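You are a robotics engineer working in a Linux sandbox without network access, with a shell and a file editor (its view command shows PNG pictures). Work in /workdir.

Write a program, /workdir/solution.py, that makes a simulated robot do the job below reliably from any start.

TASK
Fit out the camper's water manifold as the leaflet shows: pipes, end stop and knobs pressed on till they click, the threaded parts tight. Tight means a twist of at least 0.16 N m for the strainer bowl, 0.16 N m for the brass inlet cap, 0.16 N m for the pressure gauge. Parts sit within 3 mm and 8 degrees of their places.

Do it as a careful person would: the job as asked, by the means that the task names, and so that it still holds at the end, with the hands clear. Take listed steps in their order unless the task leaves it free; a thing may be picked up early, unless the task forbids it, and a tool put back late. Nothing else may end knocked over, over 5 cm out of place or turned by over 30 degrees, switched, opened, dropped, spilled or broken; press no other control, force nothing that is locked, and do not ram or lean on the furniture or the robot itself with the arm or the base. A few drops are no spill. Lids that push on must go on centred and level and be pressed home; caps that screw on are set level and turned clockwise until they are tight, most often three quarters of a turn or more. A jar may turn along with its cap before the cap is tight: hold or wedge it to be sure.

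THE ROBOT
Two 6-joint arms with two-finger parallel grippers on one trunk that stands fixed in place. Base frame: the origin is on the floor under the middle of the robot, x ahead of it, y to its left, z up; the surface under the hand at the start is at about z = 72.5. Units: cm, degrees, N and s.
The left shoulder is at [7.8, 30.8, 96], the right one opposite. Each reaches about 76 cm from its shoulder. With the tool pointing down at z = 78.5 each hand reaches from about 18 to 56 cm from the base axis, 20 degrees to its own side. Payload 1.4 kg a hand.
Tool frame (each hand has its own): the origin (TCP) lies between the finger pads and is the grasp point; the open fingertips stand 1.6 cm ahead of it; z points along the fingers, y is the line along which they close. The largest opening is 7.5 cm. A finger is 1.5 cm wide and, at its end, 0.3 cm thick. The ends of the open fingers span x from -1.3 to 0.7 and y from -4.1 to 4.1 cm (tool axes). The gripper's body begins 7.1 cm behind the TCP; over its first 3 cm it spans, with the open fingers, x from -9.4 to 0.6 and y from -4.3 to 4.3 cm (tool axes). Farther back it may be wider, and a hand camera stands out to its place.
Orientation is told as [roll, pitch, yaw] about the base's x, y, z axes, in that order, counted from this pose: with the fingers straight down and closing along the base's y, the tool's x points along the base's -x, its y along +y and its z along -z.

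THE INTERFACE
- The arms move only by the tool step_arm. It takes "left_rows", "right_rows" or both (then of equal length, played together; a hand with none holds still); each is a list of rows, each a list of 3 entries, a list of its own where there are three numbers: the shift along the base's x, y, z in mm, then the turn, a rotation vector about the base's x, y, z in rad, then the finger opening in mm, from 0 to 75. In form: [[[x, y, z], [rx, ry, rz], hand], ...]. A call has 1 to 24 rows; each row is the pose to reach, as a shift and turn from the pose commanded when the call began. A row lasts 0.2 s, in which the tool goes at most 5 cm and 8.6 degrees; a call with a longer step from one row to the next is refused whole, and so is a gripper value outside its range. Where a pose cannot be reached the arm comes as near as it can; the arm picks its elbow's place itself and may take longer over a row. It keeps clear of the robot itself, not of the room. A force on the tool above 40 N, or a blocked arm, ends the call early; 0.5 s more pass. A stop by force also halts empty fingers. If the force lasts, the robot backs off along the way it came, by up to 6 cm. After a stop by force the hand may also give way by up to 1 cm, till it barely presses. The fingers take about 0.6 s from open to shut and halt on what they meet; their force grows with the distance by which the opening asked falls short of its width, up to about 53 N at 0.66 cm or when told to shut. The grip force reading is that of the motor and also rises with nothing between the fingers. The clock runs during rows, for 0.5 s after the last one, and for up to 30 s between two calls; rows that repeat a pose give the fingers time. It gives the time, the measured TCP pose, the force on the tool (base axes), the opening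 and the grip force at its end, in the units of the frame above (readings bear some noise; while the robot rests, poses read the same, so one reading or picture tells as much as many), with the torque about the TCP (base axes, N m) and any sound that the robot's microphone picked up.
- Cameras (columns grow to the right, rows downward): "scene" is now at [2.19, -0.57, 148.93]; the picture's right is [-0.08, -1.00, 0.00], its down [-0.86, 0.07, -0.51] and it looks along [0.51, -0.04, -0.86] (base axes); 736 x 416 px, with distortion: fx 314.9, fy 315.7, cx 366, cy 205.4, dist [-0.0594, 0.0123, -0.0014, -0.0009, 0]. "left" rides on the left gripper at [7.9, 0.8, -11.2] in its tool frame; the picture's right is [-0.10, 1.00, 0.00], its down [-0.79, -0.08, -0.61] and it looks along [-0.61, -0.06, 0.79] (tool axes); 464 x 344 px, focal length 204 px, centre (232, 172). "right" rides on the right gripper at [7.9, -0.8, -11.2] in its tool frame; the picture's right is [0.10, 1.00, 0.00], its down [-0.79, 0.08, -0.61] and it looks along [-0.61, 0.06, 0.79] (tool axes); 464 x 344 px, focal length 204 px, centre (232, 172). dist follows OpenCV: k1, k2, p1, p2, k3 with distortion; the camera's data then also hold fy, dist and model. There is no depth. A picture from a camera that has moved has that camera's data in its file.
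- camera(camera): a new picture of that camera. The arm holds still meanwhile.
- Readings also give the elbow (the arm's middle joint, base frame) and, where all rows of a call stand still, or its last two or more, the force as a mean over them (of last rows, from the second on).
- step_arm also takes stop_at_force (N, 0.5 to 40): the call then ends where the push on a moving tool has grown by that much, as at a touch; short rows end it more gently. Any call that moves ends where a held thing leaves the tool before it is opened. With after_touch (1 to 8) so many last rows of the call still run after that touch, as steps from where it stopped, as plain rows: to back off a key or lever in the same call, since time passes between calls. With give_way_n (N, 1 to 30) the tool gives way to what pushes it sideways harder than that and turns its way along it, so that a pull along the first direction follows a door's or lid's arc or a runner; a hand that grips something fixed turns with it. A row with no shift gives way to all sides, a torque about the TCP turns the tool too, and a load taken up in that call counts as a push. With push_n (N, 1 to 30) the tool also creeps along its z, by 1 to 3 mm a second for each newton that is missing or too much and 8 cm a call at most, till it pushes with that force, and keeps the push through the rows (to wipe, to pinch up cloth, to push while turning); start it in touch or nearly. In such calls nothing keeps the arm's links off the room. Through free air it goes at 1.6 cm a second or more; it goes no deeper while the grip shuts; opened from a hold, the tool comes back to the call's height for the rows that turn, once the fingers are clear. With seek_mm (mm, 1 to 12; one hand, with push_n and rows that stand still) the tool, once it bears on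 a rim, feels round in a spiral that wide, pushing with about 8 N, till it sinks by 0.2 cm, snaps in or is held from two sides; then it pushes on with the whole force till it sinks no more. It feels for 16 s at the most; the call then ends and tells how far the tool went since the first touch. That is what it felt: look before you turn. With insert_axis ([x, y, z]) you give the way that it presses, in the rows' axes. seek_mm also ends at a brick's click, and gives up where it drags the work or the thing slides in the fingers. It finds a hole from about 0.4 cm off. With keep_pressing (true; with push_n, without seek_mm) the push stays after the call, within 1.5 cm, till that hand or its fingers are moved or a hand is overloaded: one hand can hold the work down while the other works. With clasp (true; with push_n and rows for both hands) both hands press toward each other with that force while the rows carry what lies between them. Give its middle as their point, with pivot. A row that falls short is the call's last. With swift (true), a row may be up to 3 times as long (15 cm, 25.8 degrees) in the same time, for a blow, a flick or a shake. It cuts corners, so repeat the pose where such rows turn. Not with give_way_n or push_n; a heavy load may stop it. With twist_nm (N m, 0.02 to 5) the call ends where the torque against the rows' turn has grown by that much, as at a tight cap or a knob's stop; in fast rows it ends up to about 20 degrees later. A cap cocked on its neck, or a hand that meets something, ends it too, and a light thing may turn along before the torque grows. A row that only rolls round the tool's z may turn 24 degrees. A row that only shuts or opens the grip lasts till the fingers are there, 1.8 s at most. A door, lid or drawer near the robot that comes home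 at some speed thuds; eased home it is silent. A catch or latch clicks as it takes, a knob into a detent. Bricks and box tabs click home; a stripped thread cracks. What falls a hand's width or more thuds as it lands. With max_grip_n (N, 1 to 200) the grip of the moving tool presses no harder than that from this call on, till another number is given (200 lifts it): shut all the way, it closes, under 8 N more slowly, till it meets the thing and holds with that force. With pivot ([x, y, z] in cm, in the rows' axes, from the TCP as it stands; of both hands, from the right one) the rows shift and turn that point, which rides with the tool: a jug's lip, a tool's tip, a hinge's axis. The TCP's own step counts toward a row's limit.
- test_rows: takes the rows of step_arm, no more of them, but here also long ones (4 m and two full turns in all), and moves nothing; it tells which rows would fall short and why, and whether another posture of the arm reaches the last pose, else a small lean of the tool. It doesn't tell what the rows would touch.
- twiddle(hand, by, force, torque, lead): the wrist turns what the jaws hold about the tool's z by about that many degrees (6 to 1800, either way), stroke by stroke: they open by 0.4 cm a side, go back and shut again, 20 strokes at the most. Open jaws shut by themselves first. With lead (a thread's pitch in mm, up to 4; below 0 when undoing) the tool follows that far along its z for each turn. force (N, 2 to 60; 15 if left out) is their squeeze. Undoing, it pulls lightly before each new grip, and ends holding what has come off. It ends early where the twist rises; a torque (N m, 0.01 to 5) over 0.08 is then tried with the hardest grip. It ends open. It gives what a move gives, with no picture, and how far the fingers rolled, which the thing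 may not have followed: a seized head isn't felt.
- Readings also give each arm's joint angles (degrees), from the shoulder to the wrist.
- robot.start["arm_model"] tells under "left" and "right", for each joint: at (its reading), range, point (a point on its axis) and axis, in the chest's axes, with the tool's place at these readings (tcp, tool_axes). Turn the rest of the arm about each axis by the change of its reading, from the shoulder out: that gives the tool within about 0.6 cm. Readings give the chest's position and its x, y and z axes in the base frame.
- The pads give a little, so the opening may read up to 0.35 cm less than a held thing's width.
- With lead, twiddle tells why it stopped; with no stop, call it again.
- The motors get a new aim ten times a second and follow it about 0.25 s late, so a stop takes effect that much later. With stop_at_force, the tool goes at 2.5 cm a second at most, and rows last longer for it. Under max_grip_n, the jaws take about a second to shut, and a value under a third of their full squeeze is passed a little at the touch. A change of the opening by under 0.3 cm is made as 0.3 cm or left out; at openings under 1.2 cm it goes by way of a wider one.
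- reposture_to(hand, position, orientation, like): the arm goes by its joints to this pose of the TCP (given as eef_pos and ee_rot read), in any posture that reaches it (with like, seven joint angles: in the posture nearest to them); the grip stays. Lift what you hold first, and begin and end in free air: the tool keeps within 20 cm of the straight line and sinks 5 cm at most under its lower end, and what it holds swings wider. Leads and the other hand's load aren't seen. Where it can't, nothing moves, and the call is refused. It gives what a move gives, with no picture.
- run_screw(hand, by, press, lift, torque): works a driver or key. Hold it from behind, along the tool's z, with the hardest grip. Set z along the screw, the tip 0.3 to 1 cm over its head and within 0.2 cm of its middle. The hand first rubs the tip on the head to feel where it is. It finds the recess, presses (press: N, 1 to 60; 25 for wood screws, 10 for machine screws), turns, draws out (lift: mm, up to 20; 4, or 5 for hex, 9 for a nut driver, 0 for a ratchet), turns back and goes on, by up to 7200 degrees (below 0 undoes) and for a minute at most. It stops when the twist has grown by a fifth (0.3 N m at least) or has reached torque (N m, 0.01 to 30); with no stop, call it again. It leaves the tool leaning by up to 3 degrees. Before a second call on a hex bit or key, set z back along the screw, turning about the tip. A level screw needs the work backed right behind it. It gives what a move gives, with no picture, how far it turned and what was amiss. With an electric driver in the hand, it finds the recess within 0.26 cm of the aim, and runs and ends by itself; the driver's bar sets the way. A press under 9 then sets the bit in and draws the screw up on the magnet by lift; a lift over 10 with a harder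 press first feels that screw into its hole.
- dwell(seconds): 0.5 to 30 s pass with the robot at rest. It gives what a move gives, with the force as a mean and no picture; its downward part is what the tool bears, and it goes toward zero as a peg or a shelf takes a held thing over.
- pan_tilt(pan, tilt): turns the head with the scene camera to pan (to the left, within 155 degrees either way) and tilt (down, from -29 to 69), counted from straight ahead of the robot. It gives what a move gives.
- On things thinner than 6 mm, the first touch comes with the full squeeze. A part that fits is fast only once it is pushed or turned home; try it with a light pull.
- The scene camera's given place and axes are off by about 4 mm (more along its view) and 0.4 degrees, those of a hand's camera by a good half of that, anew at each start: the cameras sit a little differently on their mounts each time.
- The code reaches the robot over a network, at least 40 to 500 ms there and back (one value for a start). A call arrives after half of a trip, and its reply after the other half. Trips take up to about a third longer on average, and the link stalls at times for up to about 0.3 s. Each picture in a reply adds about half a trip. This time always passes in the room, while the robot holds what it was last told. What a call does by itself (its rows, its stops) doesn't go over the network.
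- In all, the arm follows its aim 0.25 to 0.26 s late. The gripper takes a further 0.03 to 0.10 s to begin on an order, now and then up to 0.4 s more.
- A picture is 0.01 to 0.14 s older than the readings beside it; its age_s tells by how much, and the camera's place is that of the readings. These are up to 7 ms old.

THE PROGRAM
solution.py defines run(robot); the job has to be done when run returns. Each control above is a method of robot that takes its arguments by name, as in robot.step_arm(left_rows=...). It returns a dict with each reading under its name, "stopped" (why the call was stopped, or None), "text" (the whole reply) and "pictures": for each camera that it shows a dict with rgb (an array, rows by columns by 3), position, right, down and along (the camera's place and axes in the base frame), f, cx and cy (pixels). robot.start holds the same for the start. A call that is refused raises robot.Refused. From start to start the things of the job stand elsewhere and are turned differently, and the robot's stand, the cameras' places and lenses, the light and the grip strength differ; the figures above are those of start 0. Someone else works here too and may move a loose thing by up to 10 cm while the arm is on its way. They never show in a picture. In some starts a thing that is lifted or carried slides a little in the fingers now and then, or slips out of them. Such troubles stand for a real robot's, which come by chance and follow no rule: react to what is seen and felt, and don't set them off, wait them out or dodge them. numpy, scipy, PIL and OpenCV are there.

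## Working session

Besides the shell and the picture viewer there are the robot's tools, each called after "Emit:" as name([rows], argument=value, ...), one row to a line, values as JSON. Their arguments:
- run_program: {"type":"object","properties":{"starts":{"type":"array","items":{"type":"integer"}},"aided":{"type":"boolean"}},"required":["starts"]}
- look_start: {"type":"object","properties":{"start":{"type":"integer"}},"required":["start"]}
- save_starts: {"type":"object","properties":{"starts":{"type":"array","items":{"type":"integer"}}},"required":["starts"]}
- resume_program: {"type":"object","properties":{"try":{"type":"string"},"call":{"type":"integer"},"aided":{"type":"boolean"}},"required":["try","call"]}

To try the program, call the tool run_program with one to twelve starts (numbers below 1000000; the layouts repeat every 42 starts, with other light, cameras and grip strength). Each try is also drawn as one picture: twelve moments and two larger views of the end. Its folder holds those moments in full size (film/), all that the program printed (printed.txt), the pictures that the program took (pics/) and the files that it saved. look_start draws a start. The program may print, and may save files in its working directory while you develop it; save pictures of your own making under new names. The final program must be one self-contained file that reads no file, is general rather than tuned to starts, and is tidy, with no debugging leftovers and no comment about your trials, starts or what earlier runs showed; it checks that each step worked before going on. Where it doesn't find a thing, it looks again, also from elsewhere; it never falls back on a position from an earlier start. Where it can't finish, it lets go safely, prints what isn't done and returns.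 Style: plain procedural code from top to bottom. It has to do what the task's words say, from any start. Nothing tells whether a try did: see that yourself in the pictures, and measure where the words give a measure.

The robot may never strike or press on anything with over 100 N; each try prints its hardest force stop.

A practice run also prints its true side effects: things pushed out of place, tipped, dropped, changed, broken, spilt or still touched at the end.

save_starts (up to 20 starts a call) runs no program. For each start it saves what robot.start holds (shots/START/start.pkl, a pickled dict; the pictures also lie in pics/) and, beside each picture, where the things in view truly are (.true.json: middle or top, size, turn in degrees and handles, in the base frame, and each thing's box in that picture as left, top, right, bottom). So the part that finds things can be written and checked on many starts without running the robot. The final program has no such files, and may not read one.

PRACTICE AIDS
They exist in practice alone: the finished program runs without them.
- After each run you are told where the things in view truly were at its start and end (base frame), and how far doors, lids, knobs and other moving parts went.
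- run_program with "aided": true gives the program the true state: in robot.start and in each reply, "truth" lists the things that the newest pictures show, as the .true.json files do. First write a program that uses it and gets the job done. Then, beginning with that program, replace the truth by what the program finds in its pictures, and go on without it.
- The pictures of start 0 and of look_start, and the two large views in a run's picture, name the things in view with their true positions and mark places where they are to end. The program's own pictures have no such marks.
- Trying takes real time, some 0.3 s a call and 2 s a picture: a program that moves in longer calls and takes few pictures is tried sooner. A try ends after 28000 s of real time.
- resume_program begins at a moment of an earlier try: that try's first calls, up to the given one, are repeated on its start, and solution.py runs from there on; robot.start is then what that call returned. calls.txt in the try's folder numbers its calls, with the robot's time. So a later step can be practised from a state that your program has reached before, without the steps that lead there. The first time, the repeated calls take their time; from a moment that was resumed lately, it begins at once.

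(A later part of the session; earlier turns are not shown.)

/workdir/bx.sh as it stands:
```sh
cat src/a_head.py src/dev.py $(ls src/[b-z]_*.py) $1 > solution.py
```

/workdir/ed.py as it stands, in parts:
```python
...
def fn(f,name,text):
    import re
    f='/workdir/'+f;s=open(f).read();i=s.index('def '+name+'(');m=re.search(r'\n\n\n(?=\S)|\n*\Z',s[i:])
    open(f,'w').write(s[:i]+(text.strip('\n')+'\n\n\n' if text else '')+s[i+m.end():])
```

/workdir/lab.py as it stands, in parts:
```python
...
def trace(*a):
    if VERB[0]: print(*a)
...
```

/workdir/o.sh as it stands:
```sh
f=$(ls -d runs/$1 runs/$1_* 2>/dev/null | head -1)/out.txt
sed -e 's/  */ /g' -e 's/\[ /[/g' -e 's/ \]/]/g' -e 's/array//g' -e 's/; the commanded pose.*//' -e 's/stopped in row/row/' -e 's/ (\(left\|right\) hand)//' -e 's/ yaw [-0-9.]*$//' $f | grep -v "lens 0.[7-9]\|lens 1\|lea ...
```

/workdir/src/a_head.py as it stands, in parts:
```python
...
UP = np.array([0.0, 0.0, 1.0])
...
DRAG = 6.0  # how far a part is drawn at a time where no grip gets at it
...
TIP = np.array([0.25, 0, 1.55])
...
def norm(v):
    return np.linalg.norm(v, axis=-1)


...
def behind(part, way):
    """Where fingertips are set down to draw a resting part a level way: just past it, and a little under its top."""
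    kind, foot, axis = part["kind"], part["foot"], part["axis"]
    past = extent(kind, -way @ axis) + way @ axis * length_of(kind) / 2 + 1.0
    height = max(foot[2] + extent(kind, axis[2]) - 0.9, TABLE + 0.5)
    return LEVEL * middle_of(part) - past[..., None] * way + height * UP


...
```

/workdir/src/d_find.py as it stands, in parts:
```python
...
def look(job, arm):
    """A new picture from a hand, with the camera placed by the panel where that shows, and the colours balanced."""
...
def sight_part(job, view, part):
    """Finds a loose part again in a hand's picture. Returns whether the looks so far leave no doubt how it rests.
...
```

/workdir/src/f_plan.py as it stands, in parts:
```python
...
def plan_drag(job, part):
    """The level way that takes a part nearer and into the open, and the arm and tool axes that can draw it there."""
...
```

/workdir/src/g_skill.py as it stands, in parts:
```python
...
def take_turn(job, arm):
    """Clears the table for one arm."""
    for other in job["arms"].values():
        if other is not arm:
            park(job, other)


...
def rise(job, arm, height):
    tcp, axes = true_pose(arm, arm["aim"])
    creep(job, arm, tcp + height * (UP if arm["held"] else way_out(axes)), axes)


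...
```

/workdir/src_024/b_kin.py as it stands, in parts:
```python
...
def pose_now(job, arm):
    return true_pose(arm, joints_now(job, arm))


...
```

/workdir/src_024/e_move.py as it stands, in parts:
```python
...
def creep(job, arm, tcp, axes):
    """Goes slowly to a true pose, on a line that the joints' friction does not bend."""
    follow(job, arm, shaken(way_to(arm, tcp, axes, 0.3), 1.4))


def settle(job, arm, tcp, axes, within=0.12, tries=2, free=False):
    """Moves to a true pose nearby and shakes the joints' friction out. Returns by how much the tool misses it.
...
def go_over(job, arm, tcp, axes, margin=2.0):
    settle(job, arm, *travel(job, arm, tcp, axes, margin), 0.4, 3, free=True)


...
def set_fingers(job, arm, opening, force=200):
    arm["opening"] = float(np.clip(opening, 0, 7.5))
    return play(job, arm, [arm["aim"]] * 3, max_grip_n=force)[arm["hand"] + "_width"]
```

Emit:
run_program(starts=[33], aided=true)

```text
start 33: the program ran to its end; ended at 369 s after 113 calls; force stops 0; side effects: none; picture: runs/027_start33/film.png
truly, at the start (base frame, cm): strainer screen middle [61.8, 35.0, 74.3], turned -49.0 degrees; blue pipe middle [47.0, -24.5, 76.3], turned -102.0 degrees; blue valve knob middle [55.4, 21.1, 73.6], turned -105.0 degrees; blue pipe middle [52.3, -25.6, 76.3], turned -102.0 degrees; blue valve knob middle [37.4, 26.7, 73.6], turned -104.0 degrees; red pipe middle [45.6, -31.0, 76.3], turned -102.0 degrees; red valve knob middle [45.3, 24.9, 73.6], turned 103.0 degrees; red pipe middle [50.9, -32.1, 76.3], turned -102.0 degrees; red valve knob middle [35.5, 32.6, 73.6], turned -35.0 degrees; end stop middle [65.3, -31.4, 73.5], turned -179.0 degrees; strainer bowl middle [53.1, 28.6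, 74.7], turned 0.0 degrees; brass inlet cap middle [77.7, -32.1, 73.2], turned -125.0 degrees; pressure gauge middle [44.1, -41.1, 74.2], turned 170.0 degrees; pump head middle [42.5, -65.0, 75.0], turned -90.0 degrees; parts board middle [51.6, -28.9, 73.5], turned -102.0 degrees; furred valve plate middle [54.5, -66.0, 73.1], turned -90.0 degrees
truly, at the end (base frame, cm): strainer screen middle [61.8, 35.0, 74.3], turned -49.0 degrees; blue pipe middle [47.0, -24.5, 76.3], turned -102.0 degrees; blue valve knob middle [55.4, 21.1, 73.6], turned -105.0 degrees; blue pipe middle [52.3, -25.6, 76.3], turned -102.0 degrees; blue valve knob middle [37.4, 26.7, 73.6], turned -104.0 degrees; red pipe middle [45.6, -31.0, 76.3], turned -102.0 degrees; red valve knob middle [45.3, 24.9, 73.6], turned 103.0 degrees; red pipe middle [50.9, -32.1, 76.3], turned -102.0 degrees; red valve knob middle [35.5, 32.6, 73.6], turned -35.0 degrees; end stop middle [58.3, -15.5, 78.0], turned 104.0 degrees; strainer bowl middle [53.1, 28.6, 74.7], turned 0.0 degrees; brass inlet cap middle [49.7, 9.7, 78.1], turned -91.0 degrees; pressure gauge middle [44.1, -41.1, 74.2], turned 170.0 degrees; pump head middle [42.5, -65.0, 75.0], turned -90.0 degrees
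```

```bash
cd /workdir; sed -n '/DRAG/,$p' runs/027_start33/out.txt | cut -c1-200 | head -40
```

```text
[72] DRAG 0.2 [-0.98  0.17 -0.  ] right [ 0.82 -0.14 -0.56] [ 0.55 -0.1   0.83]
[77] sight cap ax [-0.3  0.3] 0.81 0.78 False margin 0.16 | err [-6.4  1.5 -1.2] tilt 0 72.5 yaw -125.0
[79] drag [ 0.45 -0.09  1.25]
[80] drag [ 0.27 -0.07  1.03]
[81] drag [ 0.73 -0.4   0.94]
[82] drag [-0.03 -0.09 -0.7 ]
[82] PLAN ('cap', -4.2, 11.8) right phi 44 y 0.0 pad 1.77 pick 7.76 total 10.54 from [ 72.14 -31.09] to None
[85] sight cap ax [-0.3  0.8] 0.81 0.83 False margin 0.16 | err [-5.5 -1.7  0. ] tilt 0 72.5 yaw -126.0
[89] low cap ax [-0.7  1. ] 0.52 by [ 0.74  1.64 -0.61] 0.0 | err [-4.8  0.  -0.6] tilt 0 72.5 yaw -126.0
[90]   settle [ 3.92  0.71 10.6 ] 0.15 -59.07
[99] load cap ax [1.3 1.2] 0.65 slid [ 0.92 -0.22  1.09]  | err [-1.9  2.1  0. ] tilt 1 79.4 yaw -74.0
[102] load cap ax [0.3 0.4] 0.58 slid [ 1.05 -0.24  0.8 ]  | err [-2.7  1.4  0.4] tilt 1 78.5 yaw -70.0
[104] entered 1 [-1.71 -2.64 -3.58]
[107] pull [-0.37 -0.45 -0.5 ]
[110] locate right 0.8 185 drift [-1.94 -1.3   0.54]
[110] SITS cap ax [3.3 2.1] 0.37 [-1.06 -1.26  6.57] | err [-1.5  1.1 -0.1] tilt 0 77.4 yaw -91.0
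```

```bash
cd /workdir; cat > tmp/e1.py <<'EOF'
import sys; sys.path.insert(0,'/workdir')
from ed import *
fn('src/g_skill.py','drag','''
def drag(job, part):
    """Draws a part to where it can be gripped, with the shut fingers hooked over it."""
    way, arm, axes = plan_drag(job, part)
    take_turn(job, arm)
    arm["opening"], planned = 6.0, behind(part, way) - axes @ TIP
    go_over(job, arm, planned + 3 * (UP + way), axes)
    sight_part(job, look(job, arm), part)
    tcp = behind(part, way) - axes @ TIP
    if norm(tcp - planned) < 2:
        set_fingers(job, arm, 0, 12)
        for height in (2, 0):
            settle(job, arm, tcp + height * UP, axes, tries=1)
            trace('drag', pose_now(job, arm)[0] - tcp - height * UP)  # dev
        creep(job, arm, tcp + DRAG * way, axes)
        rise(job, arm, 4)
        part.update(foot=part["foot"] + (DRAG - 1) * way, votes=[])
''')
EOF
python tmp/e1.py; sh bx.sh; export OMP_NUM_THREADS=1; (python mock.py 024_start33 2>&1 | tail -5) & python mock.py 024_start14 2>&1 | tail -5; wait; cp -r src src_028
```

```text
Looking things over again, since the blue knob would not go onto its seat.
Looking things over again, since the blue knob would not go onto its seat.
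calls 680 191 s; not on: []
Looking things over again, since the blue knob would not go onto its seat.
Looking things over again, since the blue knob would not go onto its seat.
Looking things over again, since the blue knob would not go onto its seat.
Looking things over again, since the blue knob would not go onto its seat.
calls 859 241 s; not on: []
```

Emit:
run_program(starts=[33,9,11,12,13,14,15,16,18,19], aided=true)

```text
start 33: the program ran to its end; ended at 2231 s after 767 calls; force stops 0; side effects: none; picture: runs/028_start33/film.png
truly, at the start (base frame, cm): strainer screen middle [61.8, 35.0, 74.3], turned -49.0 degrees; blue pipe middle [47.0, -24.5, 76.3], turned -102.0 degrees; blue valve knob middle [55.4, 21.1, 73.6], turned -105.0 degrees; blue pipe middle [52.3, -25.6, 76.3], turned -102.0 degrees; blue valve knob middle [37.4, 26.7, 73.6], turned -104.0 degrees; red pipe middle [45.6, -31.0, 76.3], turned -102.0 degrees; red valve knob middle [45.3, 24.9, 73.6], turned 103.0 degrees; red pipe middle [50.9, -32.1, 76.3], turned -102.0 degrees; red valve knob middle [35.5, 32.6, 73.6], turned -35.0 degrees; end stop middle [65.3, -31.4, 73.5], turned -179.0 degrees; strainer bowl middle [53.1, 28.6, 74.7], turned 0.0 degrees; brass inlet cap middle [77.7, -32.1, 73.2], turned -125.0 degrees; pressure gauge middle [44.1, -41.1, 74.2], turned 170.0 degrees; pump head middle [42.5, -65.0, 75.0], turned -90.0 degrees; parts board middle [51.6, -28.9, 73.5], turned -102.0 degrees; furred valve plate middle [54.5, -66.0, 73.1], turned -90.0 degrees
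truly, at the end (base frame, cm): strainer screen middle [57.7, 9.7, 78.5], turned -75.0 degrees; blue pipe middle [57.4, -1.3, 79.4], turned -84.0 degrees; blue valve knob middle [49.7, -0.7, 78.4], turned -145.0 degrees; blue pipe middle [57.8, 3.4, 79.4], turned -79.0 degrees; blue valve knob middle [50.0, 3.9, 78.4], turned -150.0 degrees; red pipe middle [56.8, -10.6, 79.4], turned -87.0 degrees; red valve knob middle [49.0, -10.1, 78.4], turned 64.0 degrees; red pipe middle [57.1, -5.9, 79.4], turned -81.0 degrees; red valve knob middle [49.4, -5.4, 78.4], turned -85.0 degrees; end stop middle [56.5, -15.5, 78.0], turned 95.0 degrees; strainer bowl middle [57.8, 9.7, 78.9], turned -13.0 degrees; brass inlet cap middle [50.0, 10.3, 77.5], turned -133.0 degrees; pressure gauge middle [48.7, -15.5, 79.2], turned -145.0 degrees; pump head middle [42.5, -65.0, 75.0], turned -90.0 degrees

start 9: the program ran to its end; ended at 2242 s after 746 calls; force stops 0; side effects: none; picture: runs/028_start9/film.png
truly, at the start (base frame, cm): strainer screen middle [41.3, 14.7, 74.3], turned -150.0 degrees; blue pipe middle [49.5, -11.5, 76.3], turned -85.0 degrees; blue valve knob middle [51.0, 39.8, 73.6], turned -70.0 degrees; blue pipe middle [54.8, -11.1, 76.3], turned -85.0 degrees; blue valve knob middle [46.0, 48.8, 73.6], turned 119.0 degrees; red pipe middle [50.0, -18.1, 76.3], turned -85.0 degrees; red valve knob middle [41.2, 38.7, 73.6], turned 173.0 degrees; red pipe middle [55.4, -17.7, 76.3], turned -85.0 degrees; red valve knob middle [68.3, 50.3, 73.6], turned -76.0 degrees; end stop middle [60.7, -28.3, 73.5], turned 170.0 degrees; strainer bowl middle [58.2, 39.6, 74.7], turned -50.0 degrees; brass inlet cap middle [38.0, 5.4,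 73.2], turned 59.0 degrees; pressure gauge middle [49.9, -24.3, 74.2], turned 176.0 degrees; pump head middle [42.5, -50.0, 75.0], turned -90.0 degrees; manifold panel middle [54.4, 13.0, 75.4], turned -90.0 degrees; furred valve plate middle [54.5, -51.0, 73.1], turned -90.0 degrees
truly, at the end (base frame, cm): strainer screen middle [58.2, 24.7, 78.5], turned -124.0 degrees; blue pipe middle [58.6, 18.4, 79.4], turned -54.0 degrees; blue valve knob middle [50.8, 18.5, 78.4], turned -143.0 degrees; blue pipe middle [58.5, 13.7, 79.4], turned -62.0 degrees; blue valve knob middle [50.7, 13.8, 78.4], turned 33.0 degrees; red pipe middle [58.4, 9.0, 79.4], turned -55.0 degrees; red valve knob middle [50.6, 4.4, 78.4], turned 127.0 degrees; red pipe middle [58.4, 4.3, 79.4], turned -68.0 degrees; red valve knob middle [50.6, 9.1, 78.4], turned -135.0 degrees; end stop middle [58.3, -0.6, 78.0], turned -138.0 degrees; strainer bowl middle [58.2, 24.7, 78.9], turned -55.0 degrees; brass inlet cap middle [50.4, 24.8, 77.5], turned 126.0 degrees; pressure gauge middle [50.5, -1.0, 79.2], turned -161.0 degrees; pump head middle [42.5, -50.0, 75.0], turned -90.0 degrees

start 11: the program ran to its end; ended at 2127 s after 762 calls; force stops 0; side effects: none; picture: runs/028_start11/film.png
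truly, at the start (base frame, cm): strainer screen middle [35.5, 0.6, 74.3], turned -22.0 degrees; blue pipe middle [42.5, -19.3, 76.3], turned -63.0 degrees; blue valve knob middle [36.1, 33.5, 73.6], turned -35.0 degrees; blue pipe middle [47.3, -16.9, 76.3], turned -63.0 degrees; blue valve knob middle [47.5, 46.7, 73.6], turned -57.0 degrees; red pipe middle [45.4, -25.2, 76.3], turned -63.0 degrees; red valve knob middle [40.5, 21.4, 73.6], turned -155.0 degrees; red pipe middle [50.3, -22.7, 76.3], turned -63.0 degrees; red valve knob middle [56.2, 31.7, 73.6], turned 105.0 degrees; end stop middle [65.6, 0.7, 73.5], turned 122.0 degrees; strainer bowl middle [66.3, 45.0, 74.7], turned -136.0 degrees; brass inlet cap middle [33.5, -24.4, 73.2], turned 135.0 degrees; pressure gauge middle [65.3, -24.1, 74.2], turned 92.0 degrees; pump head middle [42.5, -55.0, 75.0], turned -90.0 degrees; manifold panel middle [54.4, 8.0, 75.4], turned -90.0 degrees; furred valve plate middle [54.5, -56.0, 73.1], turned -90.0 degrees
truly, at the end (base frame, cm): strainer screen middle [57.3, 19.8, 78.5], turned 13.0 degrees; blue pipe middle [57.7, 13.5, 79.4], turned -29.0 degrees; blue valve knob middle [49.9, 13.5, 78.4], turned -103.0 degrees; blue pipe middle [57.7, 8.8, 79.4], turned -36.0 degrees; blue valve knob middle [49.9, 8.8, 78.4], turned -130.0 degrees; red pipe middle [57.7, -0.6, 79.4], turned -41.0 degrees; red valve knob middle [49.9, 4.1, 78.4], turned 171.0 degrees; red pipe middle [57.7, 4.1, 79.4], turned -34.0 degrees; red valve knob middle [49.9, -0.6, 78.4], turned 69.0 degrees; end stop middle [57.7, -5.5, 78.0], turned -28.0 degrees; strainer bowl middle [57.3, 19.8, 78.9], turned -154.0 degrees; brass inlet cap middle [49.5, 19.8, 77.5], turned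 -162.0 degrees; pressure gauge middle [49.9, -6.0, 79.2], turned 131.0 degrees; pump head middle [42.5, -55.0, 75.0], turned -90.0 degrees
Looking things over again, since the fingers did not get hold of the end stop.

start 12: the program ran to its end; ended at 2146 s after 737 calls; force stops 0; side effects: none; picture: runs/028_start12/film.png
truly, at the start (base frame, cm): strainer screen middle [37.2, 5.9, 74.3], turned 179.0 degrees; blue pipe middle [50.6, -14.3, 76.3], turned -96.0 degrees; blue valve knob middle [33.1, 21.1, 73.6], turned 135.0 degrees; blue pipe middle [56.0, -14.8, 76.3], turned -96.0 degrees; blue valve knob middle [34.7, 43.3, 73.6], turned 77.0 degrees; red pipe middle [49.9, -20.9, 76.3], turned -96.0 degrees; red valve knob middle [37.9, 27.9, 73.6], turned -124.0 degrees; red pipe middle [55.3, -21.4, 76.3], turned -96.0 degrees; red valve knob middle [56.0, 37.3, 73.6], turned 151.0 degrees; end stop middle [70.2, -17.4, 73.5], turned -97.0 degrees; strainer bowl middle [58.3, 45.0, 74.7], turned 29.0 degrees; brass inlet cap middle [31.6, -9.9, 73.2], turned 133.0 degrees; pressure gauge middle [44.6, -21.8, 74.2], turned 156.0 degrees; manifold panel middle [49.4, 8.0, 75.4], turned -90.0 degrees; parts board middle [55.6, -18.1, 73.5], turned -96.0 degrees; pump head middle [37.5, -55.0, 75.0], turned -90.0 degrees
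truly, at the end (base frame, cm): strainer screen middle [53.6, 19.7, 78.5], turned -151.0 degrees; blue pipe middle [54.2, 13.5, 79.4], turned -71.0 degrees; blue valve knob middle [46.5, 8.7, 78.4], turned 96.0 degrees; blue pipe middle [54.3, 8.8, 79.4], turned -67.0 degrees; blue valve knob middle [46.4, 13.4, 78.4], turned -6.0 degrees; red pipe middle [54.5, -0.6, 79.4], turned -71.0 degrees; red valve knob middle [46.6, 4.0, 78.4], turned -177.0 degrees; red pipe middle [54.4, 4.1, 79.4], turned -65.0 degrees; red valve knob middle [46.7, -0.7, 78.4], turned 95.0 degrees; end stop middle [54.6, -5.5, 78.0], turned -143.0 degrees; strainer bowl middle [53.7, 19.8, 78.9], turned 23.0 degrees; brass inlet cap middle [45.9, 19.7, 77.5], turned -170.0 degrees; pressure gauge middle [46.8, -6.1, 79.2], turned -170.0 degrees; pump head middle [37.5, -55.0, 75.0], turned -90.0 degrees; furred valve plate middle [49.5, -56.0, 73.1], turned -90.0 degrees; pump motor middle [48.5, -72.0, 78.8], turned -90.0 degrees

start 13: the program ran to its end; ended at 2294 s after 799 calls; force stops 0; side effects: none; picture: runs/028_start13/film.png
truly, at the start (base frame, cm): strainer screen middle [47.5, 38.5, 74.3], turned 132.0 degrees; blue pipe middle [48.8, -23.1, 76.3], turned -88.0 degrees; blue valve knob middle [37.9, 6.8, 73.6], turned 93.0 degrees; blue pipe middle [54.2, -22.9, 76.3], turned -88.0 degrees; blue valve knob middle [62.9, 31.3, 73.6], turned -91.0 degrees; red pipe middle [49.0, -29.7, 76.3], turned -88.0 degrees; red valve knob middle [40.6, 17.7, 73.6], turned -22.0 degrees; red pipe middle [54.4, -29.5, 76.3], turned -88.0 degrees; red valve knob middle [47.6, 33.3, 73.6], turned 90.0 degrees; end stop middle [69.9, -18.8, 73.6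], turned -45.0 degrees; strainer bowl middle [42.6, -0.9, 74.7], turned 159.0 degrees; brass inlet cap middle [59.3, -37.0, 73.2], turned -100.0 degrees; pressure gauge middle [66.6, -36.9, 74.2], turned 42.0 degrees; pump head middle [47.5, -60.0, 75.0], turned -90.0 degrees; manifold panel middle [59.4, 3.0, 75.4], turned -90.0 degrees; parts board middle [54.3, -26.2, 73.5], turned -88.0 degrees
truly, at the end (base frame, cm): strainer screen middle [62.0, 14.8, 78.5], turned 102.0 degrees; blue pipe middle [62.3, 8.6, 79.4], turned -54.0 degrees; blue valve knob middle [54.5, 8.6, 78.4], turned 81.0 degrees; blue pipe middle [62.3, 3.9, 79.4], turned -67.0 degrees; blue valve knob middle [54.5, 3.9, 78.4], turned -138.0 degrees; red pipe middle [62.3, -0.8, 79.4], turned -58.0 degrees; red valve knob middle [54.6, -5.5, 78.4], turned -52.0 degrees; red pipe middle [62.4, -5.5, 79.4], turned -64.0 degrees; red valve knob middle [54.5, -0.8, 78.4], turned 37.0 degrees; end stop middle [62.4, -10.4, 78.0], turned -180.0 degrees; strainer bowl middle [61.9, 14.9, 78.9], turned -165.0 degrees; brass inlet cap middle [54.1, 14.9, 77.5], turned -26.0 degrees; pressure gauge middle [54.6, -10.9, 79.2], turned 86.0 degrees; pump head middle [47.5, -60.0, 75.0], turned -90.0 degrees

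start 14: the program ran to its end; ended at 2306 s after 790 calls; force stops 0; side effects: none; picture: runs/028_start14/film.png
truly, at the start (base frame, cm): strainer screen middle [55.8, 38.2, 74.3], turned -65.0 degrees; blue pipe middle [48.6, -13.8, 76.3], turned -93.0 degrees; blue valve knob middle [50.8, 30.8, 73.6], turned 108.0 degrees; blue pipe middle [53.9, -14.1, 76.3], turned -93.0 degrees; blue valve knob middle [61.7, 36.4, 73.6], turned 57.0 degrees; red pipe middle [48.2, -20.4, 76.3], turned -93.0 degrees; red valve knob middle [66.9, 20.3, 73.6], turned -5.0 degrees; red pipe middle [53.6, -20.7, 76.3], turned -93.0 degrees; red valve knob middle [42.0, 42.2, 73.6], turned 116.0 degrees; end stop middle [46.1, -36.0, 73.5], turned -177.0 degrees; strainer bowl middle [44.0, 34.4, 74.7], turned 141.0 degrees; brass inlet cap middle [38.0, 16.8, 73.2], turned 64.0 degrees; pressure gauge middle [65.5, -27.9, 74.2], turned 161.0 degrees; pump head middle [42.5, -55.0, 75.0], turned -90.0 degrees; furred valve plate middle [54.5, -56.0, 73.1], turned -90.0 degrees
truly, at the end (base frame, cm): strainer screen middle [57.2, 19.4, 78.5], turned -86.0 degrees; blue pipe middle [57.3, 13.2, 79.4], turned -64.0 degrees; blue valve knob middle [49.4, 8.7, 78.4], turned 54.0 degrees; blue pipe middle [57.2, 8.5, 79.4], turned -77.0 degrees; blue valve knob middle [49.5, 13.4, 78.4], turned 3.0 degrees; red pipe middle [56.9, -0.9, 79.4], turned -75.0 degrees; red valve knob middle [49.3, 4.0, 78.4], turned -34.0 degrees; red pipe middle [57.0, 3.8, 79.4], turned -78.0 degrees; red valve knob middle [49.1, -0.7, 78.4], turned 57.0 degrees; end stop middle [56.8, -5.8, 78.0], turned -161.0 degrees; strainer bowl middle [57.1, 19.5, 78.9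], turned 140.0 degrees; brass inlet cap middle [49.3, 19.7, 77.5], turned 125.0 degrees; pressure gauge middle [48.9, -6.1, 79.2], turned 28.0 degrees; pump head middle [42.5, -55.0, 75.0], turned -90.0 degrees
Looking things over again, since the gauge is not where it was seen.

start 15: the program ran to its end; ended at 2105 s after 731 calls; force stops 0; side effects: none; picture: runs/028_start15/film.png
truly, at the start (base frame, cm): strainer screen middle [51.9, 35.4, 74.3], turned -178.0 degrees; blue pipe middle [50.4, -21.4, 76.3], turned -88.0 degrees; blue valve knob middle [55.7, 28.2, 73.6], turned -80.0 degrees; blue pipe middle [55.8, -21.2, 76.3], turned -88.0 degrees; blue valve knob middle [43.6, 34.9, 73.6], turned -21.0 degrees; red pipe middle [50.7, -28.0, 76.3], turned -88.0 degrees; red pipe middle [56.1, -27.8, 76.3], turned -88.0 degrees; red valve knob middle [33.0, 38.8, 73.6], turned -147.0 degrees; end stop middle [61.9, 7.8, 73.6], turned 114.0 degrees; strainer bowl middle [62.5, 22.6, 74.7], turned -22.0 degrees; brass inlet cap middle [60.8, -35.3, 73.2], turned 136.0 degrees; pressure gauge middle [31.2, -30.2, 74.2], turned 128.0 degrees; manifold panel middle [49.4, 3.0, 75.4], turned -90.0 degrees; pump head middle [37.5, -60.0, 75.0], turned -90.0 degrees; furred valve plate middle [49.5, -61.0, 73.1], turned -90.0 degrees; parts board middle [55.9, -24.5, 73.5], turned -88.0 degrees
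truly, at the end (base frame, cm): strainer screen middle [52.8, 14.2, 78.5], turned 156.0 degrees; blue pipe middle [53.2, 3.3, 79.4], turned -68.0 degrees; blue valve knob middle [45.5, 8.0, 78.4], turned -129.0 degrees; blue pipe middle [53.3, 8.0, 79.4], turned -66.0 degrees; blue valve knob middle [45.4, 3.3, 78.4], turned -90.0 degrees; red pipe middle [53.2, -6.1, 79.4], turned -60.0 degrees; red valve knob middle [45.4, -6.1, 78.4], turned 73.0 degrees; red pipe middle [53.2, -1.4, 79.4], turned -57.0 degrees; red valve knob middle [45.4, -1.4, 78.4], turned 139.0 degrees; end stop middle [53.1, -11.0, 78.0], turned 112.0 degrees; strainer bowl middle [52.9, 14.3, 78.9], turned -21.0 degrees; brass inlet cap middle [45.1, 14.3, 77.5], turned -161.0 degrees; pressure gauge middle [45.3, -11.5, 79.2], turned 165.0 degrees; pump head middle [37.5, -60.0, 75.0], turned -90.0 degrees; furred valve plate middle [49.5, -61.0, 73.1], turned -90.0 degrees

start 16: the program ran to its end; ended at 2365 s after 781 calls; force stops 0; side effects: none; picture: runs/028_start16/film.png
truly, at the start (base frame, cm): strainer screen middle [46.8, 29.8, 74.3], turned 111.0 degrees; blue pipe middle [41.4, -27.6, 76.3], turned -89.0 degrees; blue valve knob middle [45.3, 24.8, 73.6], turned -7.0 degrees; blue pipe middle [46.8, -27.5, 76.3], turned -89.0 degrees; blue valve knob middle [54.9, 35.3, 73.6], turned -117.0 degrees; red pipe middle [41.5, -34.2, 76.3], turned -89.0 degrees; red valve knob middle [50.4, 20.1, 73.6], turned 107.0 degrees; red pipe middle [46.9, -34.1, 76.3], turned -89.0 degrees; red valve knob middle [40.3, 36.9, 73.6], turned 179.0 degrees; end stop middle [72.1, -30.0, 73.5], turned -66.0 degrees; strainer bowl middle [36.7, 14.3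, 74.7], turned 134.0 degrees; pressure gauge middle [35.7, -13.9, 74.2], turned 136.0 degrees; parts board middle [46.9, -30.8, 73.5], turned -89.0 degrees; manifold panel middle [54.3, -2.0, 75.4], turned -90.0 degrees
truly, at the end (base frame, cm): strainer screen middle [57.8, 9.1, 78.5], turned 60.0 degrees; blue pipe middle [58.1, 2.9, 79.4], turned -58.0 degrees; blue valve knob middle [50.3, 3.0, 78.4], turned -22.0 degrees; blue pipe middle [58.1, -1.8, 79.4], turned -60.0 degrees; blue valve knob middle [50.3, -1.7, 78.4], turned -171.0 degrees; red pipe middle [58.0, -11.2, 79.4], turned -61.0 degrees; red valve knob middle [50.2, -6.4, 78.4], turned 74.0 degrees; red pipe middle [58.0, -6.5, 79.4], turned -58.0 degrees; red valve knob middle [50.2, -11.1, 78.4], turned 121.0 degrees; end stop middle [57.9, -16.1, 78.0], turned -161.0 degrees; strainer bowl middle [57.8, 9.2, 78.9], turned 150.0 degrees; brass inlet cap middle [50.0, 9.3, 77.5], turned 107.0 degrees; pressure gauge middle [50.1, -16.5, 79.2], turned 144.0 degrees; pump head middle [42.5, -65.0, 75.0], turned -90.0 degrees
Looking things over again, since the fingers did not get hold of the blue knob.
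Looking things over again, since the right arm was stopped: stopped in row 13 (right hand): the held thing left the tool; the commanded pose is now the measured one.

start 18: the program ran to its end; ended at 2068 s after 749 calls; force stops 0; side effects: none; picture: runs/028_start18/film.png
truly, at the start (base frame, cm): strainer screen middle [47.7, 34.2, 74.3], turned -114.0 degrees; blue pipe middle [48.8, -9.4, 76.3], turned -82.0 degrees; blue valve knob middle [42.4, 34.1, 73.6], turned -67.0 degrees; blue pipe middle [54.1, -8.7, 76.3], turned -82.0 degrees; blue valve knob middle [56.9, 43.1, 73.6], turned -148.0 degrees; red pipe middle [49.7, -16.0, 76.3], turned -82.0 degrees; red valve knob middle [35.2, 36.9, 73.6], turned -83.0 degrees; red pipe middle [55.0, -15.3, 76.3], turned -82.0 degrees; red valve knob middle [43.3, 39.9, 73.6], turned 178.0 degrees; end stop middle [74.9, -22.6, 73.5], turned -28.0 degrees; strainer bowl middle [55.4, 49.9, 74.7], turned 177.0 degrees; brass inlet cap middle [40.8, 10.7, 73.2], turned -136.0 degrees; pressure gauge middle [38.2, -18.4, 74.2], turned -19.0 degrees; pump head middle [42.5, -50.0, 75.0], turned -90.0 degrees; manifold panel middle [54.4, 13.0, 75.4], turned -90.0 degrees; furred valve plate middle [54.5, -51.0, 73.1], turned -90.0 degrees
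truly, at the end (base frame, cm): strainer screen middle [58.0, 24.7, 78.5], turned -122.0 degrees; blue pipe middle [58.2, 18.4, 79.4], turned -51.0 degrees; blue valve knob middle [50.2, 14.1, 78.4], turned -138.0 degrees; blue pipe middle [58.0, 13.7, 79.4], turned -63.0 degrees; blue valve knob middle [50.4, 18.8, 78.4], turned 147.0 degrees; red pipe middle [57.8, 9.0, 79.4], turned -59.0 degrees; red valve knob middle [50.0, 9.4, 78.4], turned -153.0 degrees; red pipe middle [57.6, 4.3, 79.4], turned -69.0 degrees; red valve knob middle [49.8, 4.7, 78.4], turned 129.0 degrees; end stop middle [57.3, -0.6, 78.0], turned -94.0 degrees; strainer bowl middle [58.1, 24.7, 78.9], turned 160.0 degrees; brass inlet cap middle [50.3, 25.1, 77.5], turned -49.0 degrees; pressure gauge middle [49.5, -0.7, 79.2], turned 2.0 degrees; pump head middle [42.5, -50.0, 75.0], turned -90.0 degrees

start 19: the program ran to its end; ended at 2049 s after 733 calls; force stops 0; side effects: none; picture: runs/028_start19/film.png
truly, at the start (base frame, cm): strainer screen middle [59.3, 37.2, 74.3], turned 86.0 degrees; blue pipe middle [41.2, -24.6, 76.3], turned -102.0 degrees; blue valve knob middle [36.2, 27.4, 73.6], turned -97.0 degrees; blue pipe middle [46.5, -25.7, 76.3], turned -102.0 degrees; blue valve knob middle [43.4, 27.0, 73.6], turned 105.0 degrees; red pipe middle [39.8, -31.0, 76.3], turned -102.0 degrees; red valve knob middle [34.3, 14.3, 73.6], turned -32.0 degrees; red pipe middle [45.1, -32.1, 76.3], turned -102.0 degrees; red valve knob middle [28.1, 38.7, 73.6], turned 173.0 degrees; end stop middle [61.5, -30.8, 73.5], turned 47.0 degrees; strainer bowl middle [54.7, 29.1, 74.7], turned -108.0 degrees; brass inlet cap middle [36.7, -13.4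, 73.2], turned 74.0 degrees; pressure gauge middle [34.9, -24.4, 74.2], turned 112.0 degrees; parts board middle [45.8, -28.9, 73.5], turned -102.0 degrees; manifold panel middle [49.4, 3.0, 75.4], turned -90.0 degrees; pump head middle [37.5, -60.0, 75.0], turned -90.0 degrees
truly, at the end (base frame, cm): strainer screen middle [53.2, 14.6, 78.5], turned 59.0 degrees; blue pipe middle [53.6, 3.7, 79.4], turned -72.0 degrees; blue valve knob middle [45.8, 8.4, 78.4], turned -163.0 degrees; blue pipe middle [53.6, 8.4, 79.4], turned -69.0 degrees; blue valve knob middle [45.8, 3.7, 78.4], turned 40.0 degrees; red pipe middle [53.6, -5.7, 79.4], turned -74.0 degrees; red valve knob middle [45.8, -5.7, 78.4], turned -59.0 degrees; red pipe middle [53.6, -1.0, 79.4], turned -65.0 degrees; red valve knob middle [45.8, -1.0, 78.4], turned 67.0 degrees; end stop middle [53.6, -10.6, 78.0], turned 111.0 degrees; strainer bowl middle [53.3, 14.7, 78.9], turned -101.0 degrees; brass inlet cap middle [45.5, 14.7, 77.5], turned 121.0 degrees; pressure gauge middle [45.8, -11.1, 79.2], turned 162.0 degrees; pump head middle [37.5, -60.0, 75.0], turned -90.0 degrees; furred valve plate middle [49.5, -61.0, 73.1], turned -90.0 degrees
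Looking things over again, since the hand has no room or no reach with this grip.
Looking things over again, since the blue knob is not where it was seen.
```

```bash
cd /workdir; python sm.py 028; for s in 11 14 16 19; do echo == $s; grep -B7 -A3 SETBACK runs/028_start$s/out.txt | cut -c1-190; done
```

```text
028_start11 plans 15 <[34] the fingers did not get hold of the end stop> [402]MULTI bow1065:1.6/1.1 gau1422:0.6/0.7 cap1064:3.0/2.3
028_start12 plans 15 bow1063:1.0/0.4 gau1420:1.4/1.3 cap1080:1.9/2.1
028_start13 plans 15 bow1066:1.4/0.9 gau1422:0.6/0.8 cap1073:1.5/1.3
028_start14 plans 15 [44]ent6 [334]pr37.5/0 bow1061:0.9/0.9 <[508] the gauge is not where it was seen> gau1425:0.5/0.4 cap1063:2.9/2.3
028_start15 plans 14 bow1061:3.0/1.2 gau1418:0.5/0.5 cap1062:2.8/2.3
028_start16 plans 16 <[314] the fingers did not get hold of the blue knob> [332]MULTI bow1066:0.9/1.7 [513]TILTgau46/0 gau1421:0.9/0.8 <[661] the right arm was stopped: stopped in row 13 (right hand): t> cap1064:2.8/2.8
028_start18 plans 15 [212]NOTENT bow1063:1.8/1.7 gau1423:1.0/0.9 cap1061:2.6/2.5
028_start19 plans 15 <[36] the hand has no room or no reach with this grip> [40]MULTI <[314] the blue knob is not where it was seen> bow1062:2.9/1.1 gau1420:2.3/1.5 cap1062:2.6/0.5
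028_start33 plans 16 [310]MULTI bow1062:1.0/0.4 [516]MULTI gau1425:0.9/0.5 cap1061:2.5/1.4
028_start9 plans 14 bow1064:1.6/1.9 gau1422:0.9/1.4 cap1061:2.8/2.5
== 11
[17] lens 1.0 [ 0.2   0.1  -0.74  0.    0.    0.  ]
[18] locate right 0.12 46 drift [0. 0. 0.]
[22] CALIB right [ 0.02 -2.18 -0.86 -0.58 -2.42 -4.05  0.18  0.29  0.49] [-0.42  0.62  0.02]
[22] PLAN ('end stop', 4.0, -13.5) right phi 120 y 0.48 pad 8.46 pick 22.82 total 38.71 from [63.98  1.62] to (array([ 37.06, -31.38,  73.26]), array([ 0.5 , -0.86,  0.14]))
[25] sight end stop ax [ 0.96 -0.21  0.17] 0.75 0.52 True margin 0.17 | err [-0.6  2.  -0.6] tilt 81 71.9 yaw 122.0
[29] low end stop ax [ 0.95 -0.27  0.17] 0.6 by [ 0.78  1.32 -0.18] 0.55 | err [-0.1  2.2 -0.9] tilt 81 71.9 yaw 122.0
[33] grasp 0.0 2.74
[34] SETBACK the fingers did not get hold of the end stop
[38] panel 0.87 [54.35  8.23 72.63] [ 0.08 -0.01 -0.3 ]
[38] leaflet 0.76 [16.  -7.4  0. ] 1.5
[38] SURVEY [] 14 [ 48.76 -19.47  72.5 ]
== 14
[486] stroke 55 1059 True 0.0 [(142.0, 76.7, [57.4, 19.7])]
[492] probe 0.87 0.88
[492] stroke 1 1060 False 0.88 [(142.0, 76.7, [57.3, 19.7])]
[499] probe 0.94 0.78
[499] stroke 1 1061 False 0.78 [(142.0, 76.7, [57.3, 19.7])]
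[502] SITS bowl ax [-1.8 -2.4] 0.87 [0.7  0.7  0.12] | err [-3.1  2.8 -0.4] tilt 0 76.7 yaw 142.0
[502] PLAN ('gauge', -3.8, -14.0) right phi 32 y 0.0 pad 0.0 pick 0.66 total 2.28 from [ 64.93 -27.86] to None
[508] SETBACK the gauge is not where it was seen
[512] panel 0.96 [53.48  7.93 73.11] [ 0.08 -0.14  0.12]
[512] leaflet 0.81 [19.  -2.5  0. ] 6.0
[512] SURVEY [] 14 [ 52.93 -16.91  72.5 ]
== 16
[299]    >> {} ['heard: snap'] [49.74, -1.9, 79.67] F [0.1, -1.3, 18.3] M [-0.02, -0.02, 0.03] w 2.88 58.3
[299] pressed 20.0 1 [-3.72  2.35 -5.21] [0.1, -1.3, 18.3]
[303] SITS blue knob ax [-0.6  1. ] 0.69 [0.03 0.46 0.44] | err [ 0.8 -9.9  0.2] tilt 0 77.3 yaw -171.0
[303] PLAN ('blue knob', -3.8, 5.5) left phi 12 y 0.0 pad 0.0 pick 0.17 total 0.89 from [45.5  23.84] to None
[306] sight blue knob ax [-0.  -0.1] 0.75 0.88 True margin 0.21 | err [ 3.2 -9.2  0. ] tilt 0 72.5 yaw -7.0
[310] low blue knob ax [-0.  -0.1] 0.0 by [-0.01 -0.01 -0.  ] 0.0 | err [-11.8 -59.2  -7. ] tilt 0 72.5 yaw 111.0
[313] grasp 0.0 2.84
[314] SETBACK the fingers did not get hold of the blue knob
[317] panel 0.9 [54.1  -3.25 72.91] [-0.07 -0.   -0.9 ]
[317] leaflet 0.79 [17.5 -1.8  0. ] 9.0
[317] SURVEY [] 15 [ 46.68 -31.71  72.5 ]
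--
[645] probe 0.79 0.66
[645] stroke 1 1421 False 0.66 [(144.0, 77.4, [50.1, -16.5])]
[648] SITS gauge ax [0.7 2.1] 0.68 [-0.12 -0.86 -1.39] | err [ -1.1 -12.3  -1.9] tilt 0 77.4 yaw 144.0
[648] PLAN ('cap', -4.2, 11.8) right phi 28 y 0.0 pad 1.3 pick 2.69 total 4.09 from [ 61.68 -42.92] to None
[652] sight cap ax [0.1 0.8] 0.66 0.75 False margin 0.17 | err [ -6.6 -13.6   1.3] tilt 0 72.5 yaw 37.0
[656] low cap ax [-0.1  1. ] 0.63 by [ 0.2  -0.67 -0.34] 0.0 | err [ -6.4 -14.2   1. ] tilt 0 72.5 yaw 37.0
[661]    >> {} ['stopped in row 13 (right hand): the held thing left the tool C=M'] [63.05, -32.06, 79.2] F [-0.2, 0.3, 0.2] M [0.02, 0.06, 0.03] w 0.0 45.3
[661] SETBACK the right arm was stopped: stopped in row 13 (right hand): the held thing left the tool; the commanded pose is now the measured one
[665] panel 0.9 [54.13 -3.46 72.9 ] [-0.06  0.02 -0.77]
[665] leaflet 0.8 [17.5 -1.8  0. ] 9.0
[665] SURVEY [] 15 [ 46.73 -31.68  72.5 ]
== 19
[17] lens 0.98 [-0.33 -0.15  0.67  0.    0.    0.  ]
[18] locate right 0.1 47 drift [0. 0. 0.]
[22] CALIB right [ 0.75 -2.34  0.1   0.68 -2.71  0.46  0.16  0.29  0.5 ] [-0.02 -0.02  0.13]
[22] PLAN ('end stop', 4.0, -13.5) right phi -60 y 0.0 pad 0.62 pick 1.06 total 11.82 from [ 62.85 -31.29] to None
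[25] sight end stop ax [-0.99 -0.07  0.14] 0.72 0.44 False margin 0.24 | err [-10.3  -4.1  -0.1] tilt 81 71.9 yaw 47.0
[29] low end stop ax [-0.99 -0.07  0.14] 0.33 by [ 0.93  0.04 -1.08] 0.0 | err [-9.4 -4.  -1.2] tilt 81 71.9 yaw 47.0
[36] load end stop ax [-0.6  6.6] 0.64 slid [-1.59 -0.05 -4.31]  | err [-7.3 -7.7  1.1] tilt 2 79.1 yaw -73.0
[36] SETBACK the hand has no room or no reach with this grip
[40] load end stop ax [-0.57  0.33  0.75] 0.52 slid [13.32 -0.36 10.97] MULTI | err [-13.   -5.6  -3.3] tilt 74 72.5 yaw -1.0
[47] panel 0.86 [48.52  2.51 72.03] [-0.06 -0.03 -0.14]
[47] leaflet 0.78 [ 17.  -10.2   0. ] -3.0
--
[294] load blue knob ax [0.  0.1] 0.59 slid [ 0.57  0.38 -0.07]  | err [-7.9 -4.4  0.1] tilt 1 79.8 yaw 40.0
[297] load blue knob ax [0.  0.6] 0.43 slid [ 0.66 -0.06 -0.03]  | err [-7.8 -4.8 -0.5] tilt 0 78.8 yaw 40.0
[300] entered 2 [-1.2   0.09 -7.36]
[307]    >> {} ['heard: snap'] [45.31, 4.05, 79.29] F [-0.8, 0.6, 15.4] M [0.02, 0.27, 0.0] w 2.88 60.1
[307] pressed 17.5 1 [-1.12  0.63 -3.41] [-0.8, 0.6, 15.4]
[311] SITS blue knob ax [-0.4  1. ] 0.63 [0.49 0.31 0.49] | err [-7.9 -4.8  0.2] tilt 0 77.3 yaw 40.0
[311] PLAN ('blue knob', -3.8, 5.5) left phi 4 y 0.0 pad 0.0 pick 0.17 total 0.33 from [35.49 26.89] to None
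[314] SETBACK the blue knob is not where it was seen
[317] panel 0.95 [48.51  2.48 72.02] [-0.06  0.12 -0.06]
[317] leaflet 0.79 [ 17.  -10.2   0. ] -3.0
[317] SURVEY [] 14 [ 44.87 -29.33  72.5 ]
```

```bash
cd /workdir; cat w.sh; sh w.sh 028_start11 38 75 | grep -v locate; echo; sh w.sh 028_start14 318 345; echo; sh w.sh 028_start18 190 232; echo;  sh w.sh 028_start19 22 80 | grep -v -E "locate|panel|leaflet"
```

```text
sh o.sh $1 | awk -v a=$2 -v b=$3 '{n=substr($1,2)+0; if(n>=a && n<=b) print}' | grep -v "probe\|stroke " | cut -c1-${W:-170}
[38] PLAN ('end stop', 4.0, -13.5) left phi 108 y 0.0 pad 2.53 pick 12.7 total 28.03 from [63.59 4.16] to (([41.06, 41.62, 73.26]), ([0.5 , -0.86, 0.14]))
[42] sight end stop ax [0.91 0.39 0.16] 0.78 0.69 True margin 0.26 | err [0.1 1. -1.3] tilt 81 71.7
[46] low end stop ax [0.91 0.39 0.16] 0.0 by [0. 0. 0.] 0.37 | err [0.1 1. -1.3] tilt 81 71.7
[54] load end stop ax [0.49 -0.87 0.11] 0.76 slid [4.17 0.52 1.19] | err [4. 3.9 3.] tilt 77 72.0
[57] PLAN ('end stop', 4.0, -13.5) left phi 48 y 0.0 pad 0.0 pick 1.62 total 7.82 from [41.28 41.67] to None
[60] sight end stop ax [0.48 -0.87 0.14] 0.75 0.3 False margin 0.13 | err [2.5 5. -0.6] tilt 81 72.0
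[63] sight end stop ax [0.47 -0.87 0.15] 0.81 0.63 False margin 0.59 | err [2.5 5.2 -0.2] tilt 81 72.0
[66] sight end stop ax [0.46 -0.88 0.14] 0.75 0.3 False margin 0.8 | err [2.5 4.2 -0.7] tilt 81 72.0
[70] low end stop ax [0.47 -0.87 0.15] 0.34 by [0.25 0.39 0.45] 0.0 | err [2.9 4.8 -0.2] tilt 81 72.0

[319] entered 2 [0.15 0.59 -7.53]
[334] pressed 37.5 0 [-9.82 2.08 -15.5] [2.4, -1.3, 30.6]
[338] SITS blue knob ax [0.9 1.8] 0.62 [-0.62 0.39 1.14] | err [-3.9 2.7 -0.1] tilt 0 77.4
[341] SITS blue knob ax [-0.4 1.] 0.74 [0.14 0.19 1.] | err [-3.4 2.3 -0.3] tilt 0 77.4

[194] load red pipe ax [-0. 0.3] 0.98 slid [0.01 -0.39 0.09] | err [-1.9 -0.4 -0.3] tilt 1 79.7
[197] load red pipe ax [1.7 1.1] 0.83 slid [1.54 -0.48 -1.14] | err [-3.4 -1.3 0.6] tilt 0 78.0
[212] NOT entered [-1.37 0.35 -2.08]
[213] pull [-0.27 -0.27 0.35]
[214] load red pipe ax [0.1 -0.2] 0.88 slid [0.33 -0.35 -0.2] | err [-2.3 -0.8 -0.2] tilt 1 78.3
[218] entered 3 [0.17 0.92 -8.79]
[226] >> {} ['heard: snap'] [57.14, 3.89, 80.88] F [1.8, 1.3, 18.8] M [-0.2, 0.21, 0.04] w 1.45 51.6
[226] pressed 20.0 1 [-7.46 -2.32 -9.52] [1.8, 1.3, 18.8]
[230] SITS red pipe ax [0.6 0.2] 0.82 [-0.55 -0.33 0.25] | err [-1.3 -0. -0.2] tilt 0 76.1
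[230] PLAN ('red knob', -3.8, -8.6) left phi 16 y 0.0 pad 0.0 pick 0.23 total 1.07 from [43.19 39.88] to None

[22] PLAN ('end stop', 4.0, -13.5) right phi -60 y 0.0 pad 0.62 pick 1.06 total 11.82 from [62.85 -31.29] to None
[25] sight end stop ax [-0.99 -0.07 0.14] 0.72 0.44 False margin 0.24 | err [-10.3 -4.1 -0.1] tilt 81 71.9
[29] low end stop ax [-0.99 -0.07 0.14] 0.33 by [0.93 0.04 -1.08] 0.0 | err [-9.4 -4. -1.2] tilt 81 71.9
[36] load end stop ax [-0.6 6.6] 0.64 slid [-1.59 -0.05 -4.31] | err [-7.3 -7.7 1.1] tilt 2 79.1
[36] SETBACK the hand has no room or no reach with this grip
[40] load end stop ax [-0.57 0.33 0.75] 0.52 slid [13.32 -0.36 10.97] MULTI | err [-13. -5.6 -3.3] tilt 74 72.5
[47] PLAN ('end stop', 4.0, -13.5) right phi -32 y 0.0 pad 0.39 pick 2.02 total 6.14 from [53.82 -45.23] to None
[51] sight end stop ax [-0.88 0.46 0.15] 0.7 0.83 False margin 0.19 | err [-4.8 -8.5 3.1] tilt 81 71.9
[55] low end stop ax [-0.87 0.47 0.15] 0.99 by [-1.39 0.47 0.7] 0.0 | err [-6.1 -7.9 3.8] tilt 81 71.9
[62] load end stop ax [0.7 -0.8] 0.44 slid [-0.58 -0.32 1.31] | err [-8.7 -4.2 -1.8] tilt 1 79.2
[65] load end stop ax [0.2 0.] 0.65 slid [-0.54 -0.17 0.39] | err [-8.8 -4.6 -0.7] tilt 1 78.6
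[68] entered 2 [-1.12 1.64 -11.56]
[77] >> {} ['heard: snap'] [52.51, -10.12, 78.78] F [1.5, 3.3, 20.3] M [-0.32, 0.15, -0.22] w 2.18 60.3
[77] pressed 22.5 1 [-2.13 2.55 -8.66] [1.5, 3.3, 20.3]
```

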